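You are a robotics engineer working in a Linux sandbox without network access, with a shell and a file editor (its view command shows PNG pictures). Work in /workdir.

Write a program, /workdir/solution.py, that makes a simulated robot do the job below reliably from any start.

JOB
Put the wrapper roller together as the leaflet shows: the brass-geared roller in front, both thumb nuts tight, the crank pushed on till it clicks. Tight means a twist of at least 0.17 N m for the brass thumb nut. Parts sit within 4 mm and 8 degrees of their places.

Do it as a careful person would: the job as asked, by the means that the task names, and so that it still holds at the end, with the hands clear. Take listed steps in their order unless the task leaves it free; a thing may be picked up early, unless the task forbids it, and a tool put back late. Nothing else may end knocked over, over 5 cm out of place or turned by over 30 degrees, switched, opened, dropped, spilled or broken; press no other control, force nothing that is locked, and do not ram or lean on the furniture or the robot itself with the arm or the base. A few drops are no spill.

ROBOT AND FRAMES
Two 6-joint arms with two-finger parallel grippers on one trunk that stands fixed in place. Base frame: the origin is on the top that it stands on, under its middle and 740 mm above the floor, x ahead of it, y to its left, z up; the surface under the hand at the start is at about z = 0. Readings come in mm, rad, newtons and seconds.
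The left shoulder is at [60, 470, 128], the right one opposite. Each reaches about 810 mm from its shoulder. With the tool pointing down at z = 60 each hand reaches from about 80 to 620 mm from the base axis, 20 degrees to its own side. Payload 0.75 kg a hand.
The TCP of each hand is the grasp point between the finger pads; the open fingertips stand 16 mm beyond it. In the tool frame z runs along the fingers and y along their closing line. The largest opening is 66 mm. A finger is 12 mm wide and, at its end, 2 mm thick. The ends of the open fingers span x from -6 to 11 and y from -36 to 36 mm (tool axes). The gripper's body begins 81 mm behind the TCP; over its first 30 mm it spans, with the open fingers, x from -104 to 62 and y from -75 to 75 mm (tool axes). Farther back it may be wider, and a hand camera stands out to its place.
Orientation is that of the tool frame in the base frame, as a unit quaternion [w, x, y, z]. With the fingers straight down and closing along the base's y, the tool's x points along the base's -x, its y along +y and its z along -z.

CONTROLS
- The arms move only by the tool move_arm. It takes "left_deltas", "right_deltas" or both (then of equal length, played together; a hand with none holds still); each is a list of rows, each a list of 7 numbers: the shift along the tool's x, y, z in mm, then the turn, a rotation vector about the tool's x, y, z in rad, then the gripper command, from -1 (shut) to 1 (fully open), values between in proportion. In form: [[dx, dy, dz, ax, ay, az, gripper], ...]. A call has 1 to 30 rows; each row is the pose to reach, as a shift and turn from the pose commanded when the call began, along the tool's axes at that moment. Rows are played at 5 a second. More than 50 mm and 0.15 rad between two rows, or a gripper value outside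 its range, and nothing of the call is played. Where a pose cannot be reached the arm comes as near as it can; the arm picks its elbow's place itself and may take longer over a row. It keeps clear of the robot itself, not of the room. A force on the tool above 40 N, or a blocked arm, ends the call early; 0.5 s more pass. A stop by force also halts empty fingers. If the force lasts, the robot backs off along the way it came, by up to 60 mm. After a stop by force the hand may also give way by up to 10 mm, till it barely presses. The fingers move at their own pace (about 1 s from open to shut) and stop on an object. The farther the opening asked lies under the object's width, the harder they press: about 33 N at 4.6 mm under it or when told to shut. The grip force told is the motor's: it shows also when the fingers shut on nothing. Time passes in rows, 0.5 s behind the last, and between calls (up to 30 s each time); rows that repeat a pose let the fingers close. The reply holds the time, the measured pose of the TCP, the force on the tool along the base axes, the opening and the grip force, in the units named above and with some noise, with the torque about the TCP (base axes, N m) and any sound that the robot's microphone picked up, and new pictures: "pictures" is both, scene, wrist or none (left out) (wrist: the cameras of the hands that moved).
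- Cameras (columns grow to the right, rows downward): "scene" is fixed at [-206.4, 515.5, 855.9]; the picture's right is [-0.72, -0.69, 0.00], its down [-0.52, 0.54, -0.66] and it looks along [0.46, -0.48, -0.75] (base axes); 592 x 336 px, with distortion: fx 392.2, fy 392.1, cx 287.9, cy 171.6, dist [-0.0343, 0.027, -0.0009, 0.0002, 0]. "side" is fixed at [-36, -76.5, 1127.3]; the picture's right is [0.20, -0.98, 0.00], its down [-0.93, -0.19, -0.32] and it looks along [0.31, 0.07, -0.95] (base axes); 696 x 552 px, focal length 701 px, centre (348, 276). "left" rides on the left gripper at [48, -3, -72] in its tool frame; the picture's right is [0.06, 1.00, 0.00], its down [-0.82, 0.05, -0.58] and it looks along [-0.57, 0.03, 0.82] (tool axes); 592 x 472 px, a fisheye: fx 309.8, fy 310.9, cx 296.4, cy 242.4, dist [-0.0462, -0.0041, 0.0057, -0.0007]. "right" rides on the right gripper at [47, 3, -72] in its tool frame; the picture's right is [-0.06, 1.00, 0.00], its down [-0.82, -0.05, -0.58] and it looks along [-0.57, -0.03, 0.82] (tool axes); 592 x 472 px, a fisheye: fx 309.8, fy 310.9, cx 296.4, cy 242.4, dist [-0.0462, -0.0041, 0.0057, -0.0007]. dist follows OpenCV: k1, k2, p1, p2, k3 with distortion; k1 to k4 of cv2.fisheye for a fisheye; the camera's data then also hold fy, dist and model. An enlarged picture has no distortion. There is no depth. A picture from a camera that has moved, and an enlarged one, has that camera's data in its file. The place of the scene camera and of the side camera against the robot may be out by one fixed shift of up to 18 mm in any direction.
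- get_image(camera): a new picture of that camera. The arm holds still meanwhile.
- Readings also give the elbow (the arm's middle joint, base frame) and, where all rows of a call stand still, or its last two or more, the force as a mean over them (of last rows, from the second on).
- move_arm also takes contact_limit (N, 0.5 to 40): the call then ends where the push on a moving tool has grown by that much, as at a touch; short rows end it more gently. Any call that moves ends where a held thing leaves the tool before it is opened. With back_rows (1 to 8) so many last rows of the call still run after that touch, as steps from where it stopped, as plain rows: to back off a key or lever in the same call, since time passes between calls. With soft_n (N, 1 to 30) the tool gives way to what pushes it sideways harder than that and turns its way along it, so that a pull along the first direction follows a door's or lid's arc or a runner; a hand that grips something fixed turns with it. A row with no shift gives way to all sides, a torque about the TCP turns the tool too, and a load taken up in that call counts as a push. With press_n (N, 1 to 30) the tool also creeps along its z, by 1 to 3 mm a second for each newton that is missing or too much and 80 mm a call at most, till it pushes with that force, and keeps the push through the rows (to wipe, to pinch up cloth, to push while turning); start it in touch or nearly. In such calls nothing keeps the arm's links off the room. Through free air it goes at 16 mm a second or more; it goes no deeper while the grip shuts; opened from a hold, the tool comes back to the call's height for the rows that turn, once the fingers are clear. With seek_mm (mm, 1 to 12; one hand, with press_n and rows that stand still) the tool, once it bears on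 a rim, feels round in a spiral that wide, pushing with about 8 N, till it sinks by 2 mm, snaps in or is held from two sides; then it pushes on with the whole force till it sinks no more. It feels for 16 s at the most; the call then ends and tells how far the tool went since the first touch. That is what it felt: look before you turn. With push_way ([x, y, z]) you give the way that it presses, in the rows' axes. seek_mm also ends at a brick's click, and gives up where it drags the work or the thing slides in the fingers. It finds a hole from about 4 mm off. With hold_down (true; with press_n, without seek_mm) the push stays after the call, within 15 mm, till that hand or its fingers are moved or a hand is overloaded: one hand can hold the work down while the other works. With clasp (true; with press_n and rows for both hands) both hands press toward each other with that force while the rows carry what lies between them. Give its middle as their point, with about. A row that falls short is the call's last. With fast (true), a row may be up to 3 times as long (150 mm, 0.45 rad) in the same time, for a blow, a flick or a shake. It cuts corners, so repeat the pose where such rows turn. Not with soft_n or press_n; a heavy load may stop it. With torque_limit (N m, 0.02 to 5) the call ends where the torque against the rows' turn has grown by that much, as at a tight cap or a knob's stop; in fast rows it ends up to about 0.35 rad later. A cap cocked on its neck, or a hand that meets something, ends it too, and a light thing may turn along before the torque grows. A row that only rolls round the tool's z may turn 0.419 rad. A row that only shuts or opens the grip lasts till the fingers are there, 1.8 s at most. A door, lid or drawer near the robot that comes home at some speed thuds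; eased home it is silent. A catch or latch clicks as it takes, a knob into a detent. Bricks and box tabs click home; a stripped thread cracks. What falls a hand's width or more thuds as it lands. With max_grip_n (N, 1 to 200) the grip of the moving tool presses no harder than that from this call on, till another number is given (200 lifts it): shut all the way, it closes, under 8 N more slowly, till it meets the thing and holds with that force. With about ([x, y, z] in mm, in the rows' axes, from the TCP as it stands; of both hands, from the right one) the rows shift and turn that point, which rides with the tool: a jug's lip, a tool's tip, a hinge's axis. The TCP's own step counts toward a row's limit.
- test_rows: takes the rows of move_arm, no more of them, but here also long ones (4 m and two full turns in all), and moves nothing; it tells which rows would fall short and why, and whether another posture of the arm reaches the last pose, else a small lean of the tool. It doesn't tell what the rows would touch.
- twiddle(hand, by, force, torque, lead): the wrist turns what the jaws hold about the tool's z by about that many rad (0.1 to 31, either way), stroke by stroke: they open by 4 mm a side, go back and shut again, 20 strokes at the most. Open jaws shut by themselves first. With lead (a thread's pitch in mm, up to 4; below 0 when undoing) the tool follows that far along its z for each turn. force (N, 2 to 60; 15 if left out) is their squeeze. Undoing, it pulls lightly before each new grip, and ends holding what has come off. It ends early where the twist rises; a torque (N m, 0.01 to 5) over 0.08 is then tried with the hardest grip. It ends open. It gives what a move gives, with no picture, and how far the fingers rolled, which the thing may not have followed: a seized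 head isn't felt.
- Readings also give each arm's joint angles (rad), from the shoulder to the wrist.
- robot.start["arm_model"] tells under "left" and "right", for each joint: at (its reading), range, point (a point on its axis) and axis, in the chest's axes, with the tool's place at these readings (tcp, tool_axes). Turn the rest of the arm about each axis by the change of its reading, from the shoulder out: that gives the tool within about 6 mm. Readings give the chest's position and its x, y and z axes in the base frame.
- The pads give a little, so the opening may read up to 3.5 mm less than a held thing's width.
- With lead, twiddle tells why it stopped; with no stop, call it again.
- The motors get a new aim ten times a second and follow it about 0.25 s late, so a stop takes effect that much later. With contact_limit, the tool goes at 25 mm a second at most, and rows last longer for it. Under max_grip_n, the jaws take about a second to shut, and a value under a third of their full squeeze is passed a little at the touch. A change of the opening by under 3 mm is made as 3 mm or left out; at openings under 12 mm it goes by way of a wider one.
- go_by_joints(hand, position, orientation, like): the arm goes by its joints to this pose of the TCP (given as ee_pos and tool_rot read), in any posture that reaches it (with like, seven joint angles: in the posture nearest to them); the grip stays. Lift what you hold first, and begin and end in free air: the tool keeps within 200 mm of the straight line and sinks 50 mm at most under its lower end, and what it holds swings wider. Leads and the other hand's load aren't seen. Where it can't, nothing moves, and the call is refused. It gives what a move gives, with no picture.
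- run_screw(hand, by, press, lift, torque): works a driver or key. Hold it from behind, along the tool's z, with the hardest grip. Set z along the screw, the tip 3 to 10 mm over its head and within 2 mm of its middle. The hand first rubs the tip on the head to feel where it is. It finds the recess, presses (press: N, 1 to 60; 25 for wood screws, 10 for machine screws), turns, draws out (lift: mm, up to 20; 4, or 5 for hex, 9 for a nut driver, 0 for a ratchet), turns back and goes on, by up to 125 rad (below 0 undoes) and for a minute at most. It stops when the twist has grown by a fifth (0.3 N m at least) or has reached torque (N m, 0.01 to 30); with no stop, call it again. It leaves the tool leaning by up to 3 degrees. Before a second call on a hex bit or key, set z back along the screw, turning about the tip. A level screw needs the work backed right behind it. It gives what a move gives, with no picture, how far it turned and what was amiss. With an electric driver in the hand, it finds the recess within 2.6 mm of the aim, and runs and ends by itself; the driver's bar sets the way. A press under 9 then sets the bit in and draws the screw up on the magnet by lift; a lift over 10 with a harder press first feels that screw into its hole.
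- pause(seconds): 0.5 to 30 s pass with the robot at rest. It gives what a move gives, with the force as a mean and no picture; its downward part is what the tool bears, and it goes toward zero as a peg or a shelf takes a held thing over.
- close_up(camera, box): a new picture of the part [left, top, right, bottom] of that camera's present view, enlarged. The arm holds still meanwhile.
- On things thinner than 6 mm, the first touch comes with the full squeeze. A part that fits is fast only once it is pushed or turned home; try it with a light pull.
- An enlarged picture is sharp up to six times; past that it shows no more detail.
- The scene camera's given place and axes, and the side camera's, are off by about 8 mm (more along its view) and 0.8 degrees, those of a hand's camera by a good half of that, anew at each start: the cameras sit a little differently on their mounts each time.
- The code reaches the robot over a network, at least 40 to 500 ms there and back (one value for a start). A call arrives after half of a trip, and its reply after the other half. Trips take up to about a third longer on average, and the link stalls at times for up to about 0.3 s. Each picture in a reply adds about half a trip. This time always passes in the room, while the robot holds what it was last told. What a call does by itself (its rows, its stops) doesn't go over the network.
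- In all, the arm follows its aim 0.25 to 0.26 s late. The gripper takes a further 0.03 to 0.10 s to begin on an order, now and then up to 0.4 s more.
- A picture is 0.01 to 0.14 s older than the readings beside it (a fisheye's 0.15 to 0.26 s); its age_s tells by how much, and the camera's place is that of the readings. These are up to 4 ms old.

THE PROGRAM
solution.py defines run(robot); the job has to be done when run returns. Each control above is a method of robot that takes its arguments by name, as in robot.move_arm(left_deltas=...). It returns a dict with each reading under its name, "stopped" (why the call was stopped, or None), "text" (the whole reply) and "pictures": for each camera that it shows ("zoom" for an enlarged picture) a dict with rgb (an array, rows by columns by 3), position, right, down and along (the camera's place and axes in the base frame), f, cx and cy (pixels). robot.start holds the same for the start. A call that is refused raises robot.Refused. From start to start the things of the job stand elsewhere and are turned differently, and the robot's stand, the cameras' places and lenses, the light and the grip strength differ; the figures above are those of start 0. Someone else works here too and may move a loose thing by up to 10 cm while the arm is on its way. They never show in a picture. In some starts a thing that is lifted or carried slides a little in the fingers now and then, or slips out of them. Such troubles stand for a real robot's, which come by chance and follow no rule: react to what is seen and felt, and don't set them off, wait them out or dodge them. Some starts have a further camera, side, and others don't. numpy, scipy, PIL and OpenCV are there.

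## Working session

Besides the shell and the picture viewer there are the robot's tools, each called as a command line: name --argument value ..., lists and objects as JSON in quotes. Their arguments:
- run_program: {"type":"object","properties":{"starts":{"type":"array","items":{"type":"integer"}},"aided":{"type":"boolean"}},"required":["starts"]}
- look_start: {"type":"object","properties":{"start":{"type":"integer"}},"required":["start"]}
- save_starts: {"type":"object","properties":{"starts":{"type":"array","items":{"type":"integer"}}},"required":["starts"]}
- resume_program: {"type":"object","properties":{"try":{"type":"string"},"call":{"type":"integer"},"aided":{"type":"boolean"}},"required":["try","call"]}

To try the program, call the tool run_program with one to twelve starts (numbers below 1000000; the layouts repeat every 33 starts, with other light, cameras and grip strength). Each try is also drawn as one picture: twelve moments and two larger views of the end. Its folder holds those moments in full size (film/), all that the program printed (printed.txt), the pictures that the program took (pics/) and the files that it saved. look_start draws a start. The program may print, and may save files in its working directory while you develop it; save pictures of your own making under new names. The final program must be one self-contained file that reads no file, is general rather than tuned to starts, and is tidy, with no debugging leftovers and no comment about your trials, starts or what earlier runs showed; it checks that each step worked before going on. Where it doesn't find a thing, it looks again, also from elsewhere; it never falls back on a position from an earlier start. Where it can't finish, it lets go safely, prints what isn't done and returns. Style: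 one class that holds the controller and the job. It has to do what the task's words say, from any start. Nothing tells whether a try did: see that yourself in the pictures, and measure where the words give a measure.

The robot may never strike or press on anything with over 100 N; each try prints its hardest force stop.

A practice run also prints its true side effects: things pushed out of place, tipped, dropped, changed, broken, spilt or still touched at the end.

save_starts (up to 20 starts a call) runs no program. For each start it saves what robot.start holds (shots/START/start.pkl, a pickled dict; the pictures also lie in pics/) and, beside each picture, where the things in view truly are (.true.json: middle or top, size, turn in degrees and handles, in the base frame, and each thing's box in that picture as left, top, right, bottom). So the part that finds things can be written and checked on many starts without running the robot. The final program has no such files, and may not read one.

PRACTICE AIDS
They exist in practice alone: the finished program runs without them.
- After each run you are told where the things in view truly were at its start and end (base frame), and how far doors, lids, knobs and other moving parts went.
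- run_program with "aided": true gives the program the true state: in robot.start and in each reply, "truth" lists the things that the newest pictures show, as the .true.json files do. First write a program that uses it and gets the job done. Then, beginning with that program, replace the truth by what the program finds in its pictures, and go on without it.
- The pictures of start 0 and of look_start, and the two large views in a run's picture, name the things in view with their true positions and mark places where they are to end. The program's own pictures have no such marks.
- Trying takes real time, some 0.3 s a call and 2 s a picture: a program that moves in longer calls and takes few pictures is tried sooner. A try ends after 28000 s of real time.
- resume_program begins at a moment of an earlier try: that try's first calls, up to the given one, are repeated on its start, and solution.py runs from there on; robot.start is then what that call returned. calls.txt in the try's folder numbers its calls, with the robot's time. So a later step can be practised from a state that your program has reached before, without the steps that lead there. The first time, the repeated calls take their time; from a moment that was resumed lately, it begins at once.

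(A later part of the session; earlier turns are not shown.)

resume_program --try "070_start496" --call 579 --aided true

```text
start 496: the program ran to its end; ended at 1233 s after 355 calls; force stops 0; side effects: none; picture: runs/071_start496/film.png
truly, at the start (base frame, mm): steel flour pan middle [241.0, 323.0, 18.0], turned -166.0 degrees; white wiper bar middle [515.0, -290.0, 23.0], turned -90.0 degrees; drive roller middle [490.0, 281.0, 25.0], turned 0.0 degrees; blue bearing block middle [172.0, -135.0, 15.0], turned -54.0 degrees; white wiper bar middle [470.0, -290.0, 23.0], turned -90.0 degrees; idler roller middle [420.0, 292.0, 25.0], turned 0.0 degrees; blue bearing block middle [169.0, 82.0, 15.0], turned -106.0 degrees; yellow hopper middle [208.0, -315.0, 26.0], turned -119.0 degrees; grey gear guard middle [375.0, -195.0, 58.0], turned -90.0 degrees; brass thumb nut middle [265.0, -43.0, 17.0], turned -132.0 degrees; brass thumb nut middle [279.0, -183.0, 17.0], turned -178.0 degrees; crank middle [400.0, -317.0, 19.0], turned 0.0 degrees; red roller frame middle [415.0, 14.0, 77.0], turned -90.0 degrees; green drying board middle [385.0, 0.0, 11.0], turned -90.0 degrees; wrapper roller leaflet middle [637.0, 0.0, 133.0], turned -90.0 degrees
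truly, at the end (base frame, mm): steel flour pan middle [414.0, 0.0, 31.0], turned 90.0 degrees; white wiper bar middle [377.0, 0.0, 105.0], turned -90.0 degrees; drive roller middle [399.0, -4.0, 98.0], turned 0.0 degrees; blue bearing block middle [415.0, -90.0, 118.0], turned 90.0 degrees; white wiper bar middle [453.0, -1.0, 105.0], turned -90.0 degrees; idler roller middle [431.0, 6.0, 98.0], turned 180.0 degrees; blue bearing block middle [416.0, 91.0, 118.0], turned -90.0 degrees; yellow hopper middle [208.0, -315.0, 26.0], turned -119.0 degrees; grey gear guard middle [375.0, -195.0, 58.0], turned -90.0 degrees; brass thumb nut middle [415.0, 90.0, 142.0], turned -74.0 degrees; brass thumb nut middle [415.0, -90.0, 142.0], turned 118.0 degrees; crank middle [400.0, -317.0, 19.0], turned 0.0 degrees; red roller frame middle [415.0, 14.0, 77.0], turned -90.0 degrees; green drying board middle [385.0, 0.0, 11.0], turned -90.0 degrees; wrapper roller leaflet middle [637.0, 0.0, 133.0], turned -90.0 degrees
```

```bash
cd /workdir && cat runs/071_start496/twist.txt; python3 - <<E
L=[l.split() for l in open('/workdir/runs/070_start496/calls.txt') if l[0].isdigit()]
print([int(l[0]) for l in L if l[-1]=='get_image' and 400<int(l[0])<660])
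E
```

```text
left undo -0.36@0 -0.30@1 -0.09@1 -0.23@1 -0.18@1 -0.21@1 -0.27@1 -0.28@2 -0.21@2 -0.27@2 -0.07@2 0.05@2 -0.03@2 -0.08@2 -0.19@2 -0.09@2 0.01@2 -0.10@2 -0.09@2 -0.09@2 -0.10@2 -0.09@2 -0.09@2 -0.10@2 -0.12@2 -0.10@2 -0.07@2 -0.09@2 -0.10@2 -0.09@2
left redo 0.10@2 0.08@2 0.09@2 0.10@2 0.11@2 0.11@2 0.09@2 0.10@2 0.08@2 0.09@2 0.11@2 0.10@2 0.08@2 0.09@2 0.08@2 0.10@2 0.10@2 0.08@2 0.09@2 0.11@2 0.10@2 0.10@2 0.10@2 0.11@2
right undo -0.27@1 -0.24@1 -0.20@1 -0.09@1 -0.09@1 -0.17@1 -0.30@1 -0.36@2 -0.27@5 -0.29@9 -0.23@12 -0.18@16 -0.14@19 -0.13@22 -0.11@26 -0.15@30 -0.11@33 -0.08@37 -0.13@41 -0.12@44
right redo 0.14@42 0.11@38 0.14@35 0.12@32 0.13@28 0.13@25 0.19@22 0.16@18 0.22@15 0.24@13 0.30@10 0.32@8 0.36@6 0.41@4 0.44@2 0.39@2 0.36@1 0.34@1 0.15@1 0.30@1 0.18@1 0.32@1 0.39@1 0.37@0
[415, 416, 422, 480, 486, 496, 497, 519, 520, 525, 579, 583, 588, 610, 614, 625, 626, 630, 631, 644, 645, 650]
```

resume_program --try "070_start501" --call 635 --aided true

```text
start 501: the program ran to its end; ended at 1366 s after 359 calls; force stops 0; side effects: none; picture: runs/072_start501/film.png
truly, at the start (base frame, mm): steel flour pan middle [267.0, 343.0, 18.0], turned 145.0 degrees; white wiper bar middle [490.0, -397.0, 23.0], turned 83.0 degrees; drive roller middle [490.0, 281.0, 25.0], turned 0.0 degrees; blue bearing block middle [127.0, -63.0, 15.0], turned -2.0 degrees; white wiper bar middle [557.0, -356.0, 15.0], turned 96.0 degrees; idler roller middle [420.0, 292.0, 25.0], turned 0.0 degrees; blue bearing block middle [266.0, 113.0, 23.0], turned 25.0 degrees; yellow hopper middle [213.0, -334.0, 26.0], turned -116.0 degrees; grey gear guard middle [375.0, -195.0, 58.0], turned -90.0 degrees; brass thumb nut middle [274.0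, -109.0, 17.0], turned -139.0 degrees; brass thumb nut middle [275.0, -155.0, 17.0], turned -90.0 degrees; crank middle [400.0, -317.0, 19.0], turned 0.0 degrees; delivery label middle [295.0, -650.0, 75.0], turned -90.0 degrees; label feeder middle [321.0, -650.0, 38.0], turned -90.0 degrees; red roller frame middle [415.0, 14.0, 77.0], turned -90.0 degrees; green drying board middle [385.0, 0.0, 11.0], turned -90.0 degrees
truly, at the end (base frame, mm): steel flour pan middle [419.0, 2.0, 31.0], turned -92.0 degrees; white wiper bar middle [458.0, -1.0, 105.0], turned 88.0 degrees; drive roller middle [405.0, -3.0, 98.0], turned -2.0 degrees; blue bearing block middle [416.0, -89.0, 118.0], turned 88.0 degrees; white wiper bar middle [382.0, 4.0, 105.0], turned 87.0 degrees; idler roller middle [436.0, 6.0, 98.0], turned 178.0 degrees; blue bearing block middle [424.0, 92.0, 118.0], turned -92.0 degrees; yellow hopper middle [213.0, -334.0, 26.0], turned -116.0 degrees; grey gear guard middle [376.0, -195.0, 58.0], turned -90.0 degrees; brass thumb nut middle [424.0, 91.0, 142.0], turned -68.0 degrees; brass thumb nut middle [416.0, -89.0, 142.0], turned 101.0 degrees; crank middle [401.0, -318.0, 19.0], turned 0.0 degrees; red roller frame middle [421.0, 15.0, 77.0], turned -92.0 degrees; green drying board middle [386.0, 0.0, 11.0], turned -90.0 degrees; wrapper roller leaflet middle [644.0, 10.0, 133.0], turned -90.0 degrees
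```

resume_program --try "070_start516" --call 613 --aided true

```text
start 516: the program ran to its end; ended at 1331 s after 313 calls; force stops 0; side effects: none; picture: runs/073_start516/film.png
truly, at the start (base frame, mm): steel flour pan middle [276.0, 277.0, 18.0], turned -22.0 degrees; white wiper bar middle [515.0, -290.0, 23.0], turned -90.0 degrees; drive roller middle [490.0, 281.0, 25.0], turned 0.0 degrees; blue bearing block middle [169.0, 65.0, 15.0], turned -151.0 degrees; white wiper bar middle [470.0, -290.0, 23.0], turned -90.0 degrees; idler roller middle [420.0, 292.0, 25.0], turned 0.0 degrees; blue bearing block middle [248.0, -201.0, 23.0], turned 101.0 degrees; yellow hopper middle [229.0, -411.0, 26.0], turned -94.0 degrees; grey gear guard middle [375.0, -195.0, 58.0], turned -90.0 degrees; brass thumb nut middle [275.0, -85.0, 17.0], turned -90.0 degrees; brass thumb nut middle [284.0, -144.0, 17.0], turned 166.0 degrees; crank middle [400.0, -317.0, 19.0], turned 0.0 degrees; red roller frame middle [415.0, 14.0, 77.0], turned -90.0 degrees; green drying board middle [385.0, 0.0, 11.0], turned -90.0 degrees; wrapper roller leaflet middle [637.0, 0.0, 133.0], turned -90.0 degrees
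truly, at the end (base frame, mm): steel flour pan middle [414.0, 2.0, 31.0], turned 90.0 degrees; white wiper bar middle [378.0, 0.0, 105.0], turned -90.0 degrees; drive roller middle [400.0, -5.0, 98.0], turned 0.0 degrees; blue bearing block middle [415.0, 91.0, 118.0], turned 90.0 degrees; white wiper bar middle [453.0, -1.0, 105.0], turned -90.0 degrees; idler roller middle [431.0, 5.0, 98.0], turned 180.0 degrees; blue bearing block middle [415.0, -90.0, 118.0], turned -90.0 degrees; yellow hopper middle [228.0, -411.0, 26.0], turned -94.0 degrees; grey gear guard middle [375.0, -195.0, 58.0], turned -90.0 degrees; brass thumb nut middle [415.0, -90.0, 142.0], turned 55.0 degrees; brass thumb nut middle [415.0, 90.0, 142.0], turned 152.0 degrees; crank middle [400.0, -317.0, 19.0], turned 0.0 degrees; red roller frame middle [415.0, 14.0, 77.0], turned -90.0 degrees; green drying board middle [385.0, 0.0, 11.0], turned -90.0 degrees; wrapper roller leaflet middle [637.0, 0.0, 133.0], turned -90.0 degrees
```

```bash
cd /workdir && cp final_067.py solution.py && cmp solution.py runs/070_start496/solution.py && echo restored-identical; for r in 072_start501 073_start516; do echo == $r; cat runs/$r/twist.txt; cat runs/$r/printed.txt; done
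```

```text
restored-identical
== 072_start501
left undo -0.31@0 -0.35@1 -0.18@1 -0.15@1 -0.16@1 -0.23@1 -0.25@2 -0.08@2 -0.30@2 -0.29@5 -0.25@9 -0.21@12 -0.12@15 -0.12@19 -0.10@22 -0.12@26 -0.10@29 -0.10@33 -0.10@36 -0.14@40 -0.14@43
left redo 0.11@41 0.12@37 0.11@34 0.14@31 0.14@28 0.16@24 0.15@21 0.16@18 0.21@15 0.24@13 0.11@12 0.06@12 0.14@12 0.18@12 0.21@11 0.31@11 0.03@11 0.11@9 0.03@9 0.05@9 0.07@9 0.09@9 0.10@9 0.09@9
right undo -0.23@0 -0.25@0 -0.17@0 -0.18@0 -0.13@1 -0.02@1 -0.11@1 -0.22@1 -0.22@1 -0.17@1 0.04@1 -0.10@1 -0.08@1 -0.10@1 -0.08@1 -0.08@1 -0.11@1 -0.09@1 -0.09@1 -0.12@1 -0.08@1 -0.08@1 -0.08@1 -0.09@1 -0.09@1 -0.09@1 -0.08@1 -0.10@1 -0.11@1 -0.11@1
right redo 0.08@1 0.07@1 0.10@1 0.07@1 0.08@1 0.08@1 0.08@1 0.07@1 0.10@1 0.08@1 0.05@1 0.08@1 0.09@1 0.07@1 0.08@1 0.08@1 0.08@1 0.11@1 0.11@1 0.10@1 0.10@1 0.09@1 0.06@1 0.07@1
== 073_start516
left undo -0.33@0 -0.35@1 -0.31@1 -0.38@2 -0.12@2 -0.24@2 -0.16@2 -0.19@2 -0.29@3 -0.30@3 -0.32@3 -0.14@4 0.09@4 0.03@4 -0.03@4 -0.07@4 -0.10@4 -0.11@4 -0.12@4 -0.11@4 -0.10@4 -0.10@4 -0.10@4 -0.08@4 -0.09@4 -0.09@4 -0.09@4 -0.10@4 -0.09@4 -0.11@4
left redo 0.12@4 0.11@4 0.09@4 0.09@4 0.11@4 0.09@4 0.06@4 0.12@4 0.08@4 0.10@4 0.09@4 0.11@4 0.09@4 0.10@4 0.10@4 0.11@4 0.11@4 0.10@4 0.11@4 0.10@4 0.09@4 0.12@4 0.11@4 0.12@4
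right undo -0.31@3 -0.27@6 -0.24@10 -0.18@13 -0.13@17 -0.12@20 -0.12@24 -0.12@27 -0.09@31 -0.12@34 -0.11@38 -0.10@41 -0.14@45
right redo 0.09@42 0.12@39 0.10@36 0.09@32 0.11@29 0.12@26 0.12@22 0.11@19 0.18@16 0.15@13 0.23@10 0.27@8 0.30@6 0.34@4 0.39@2 0.40@0
```

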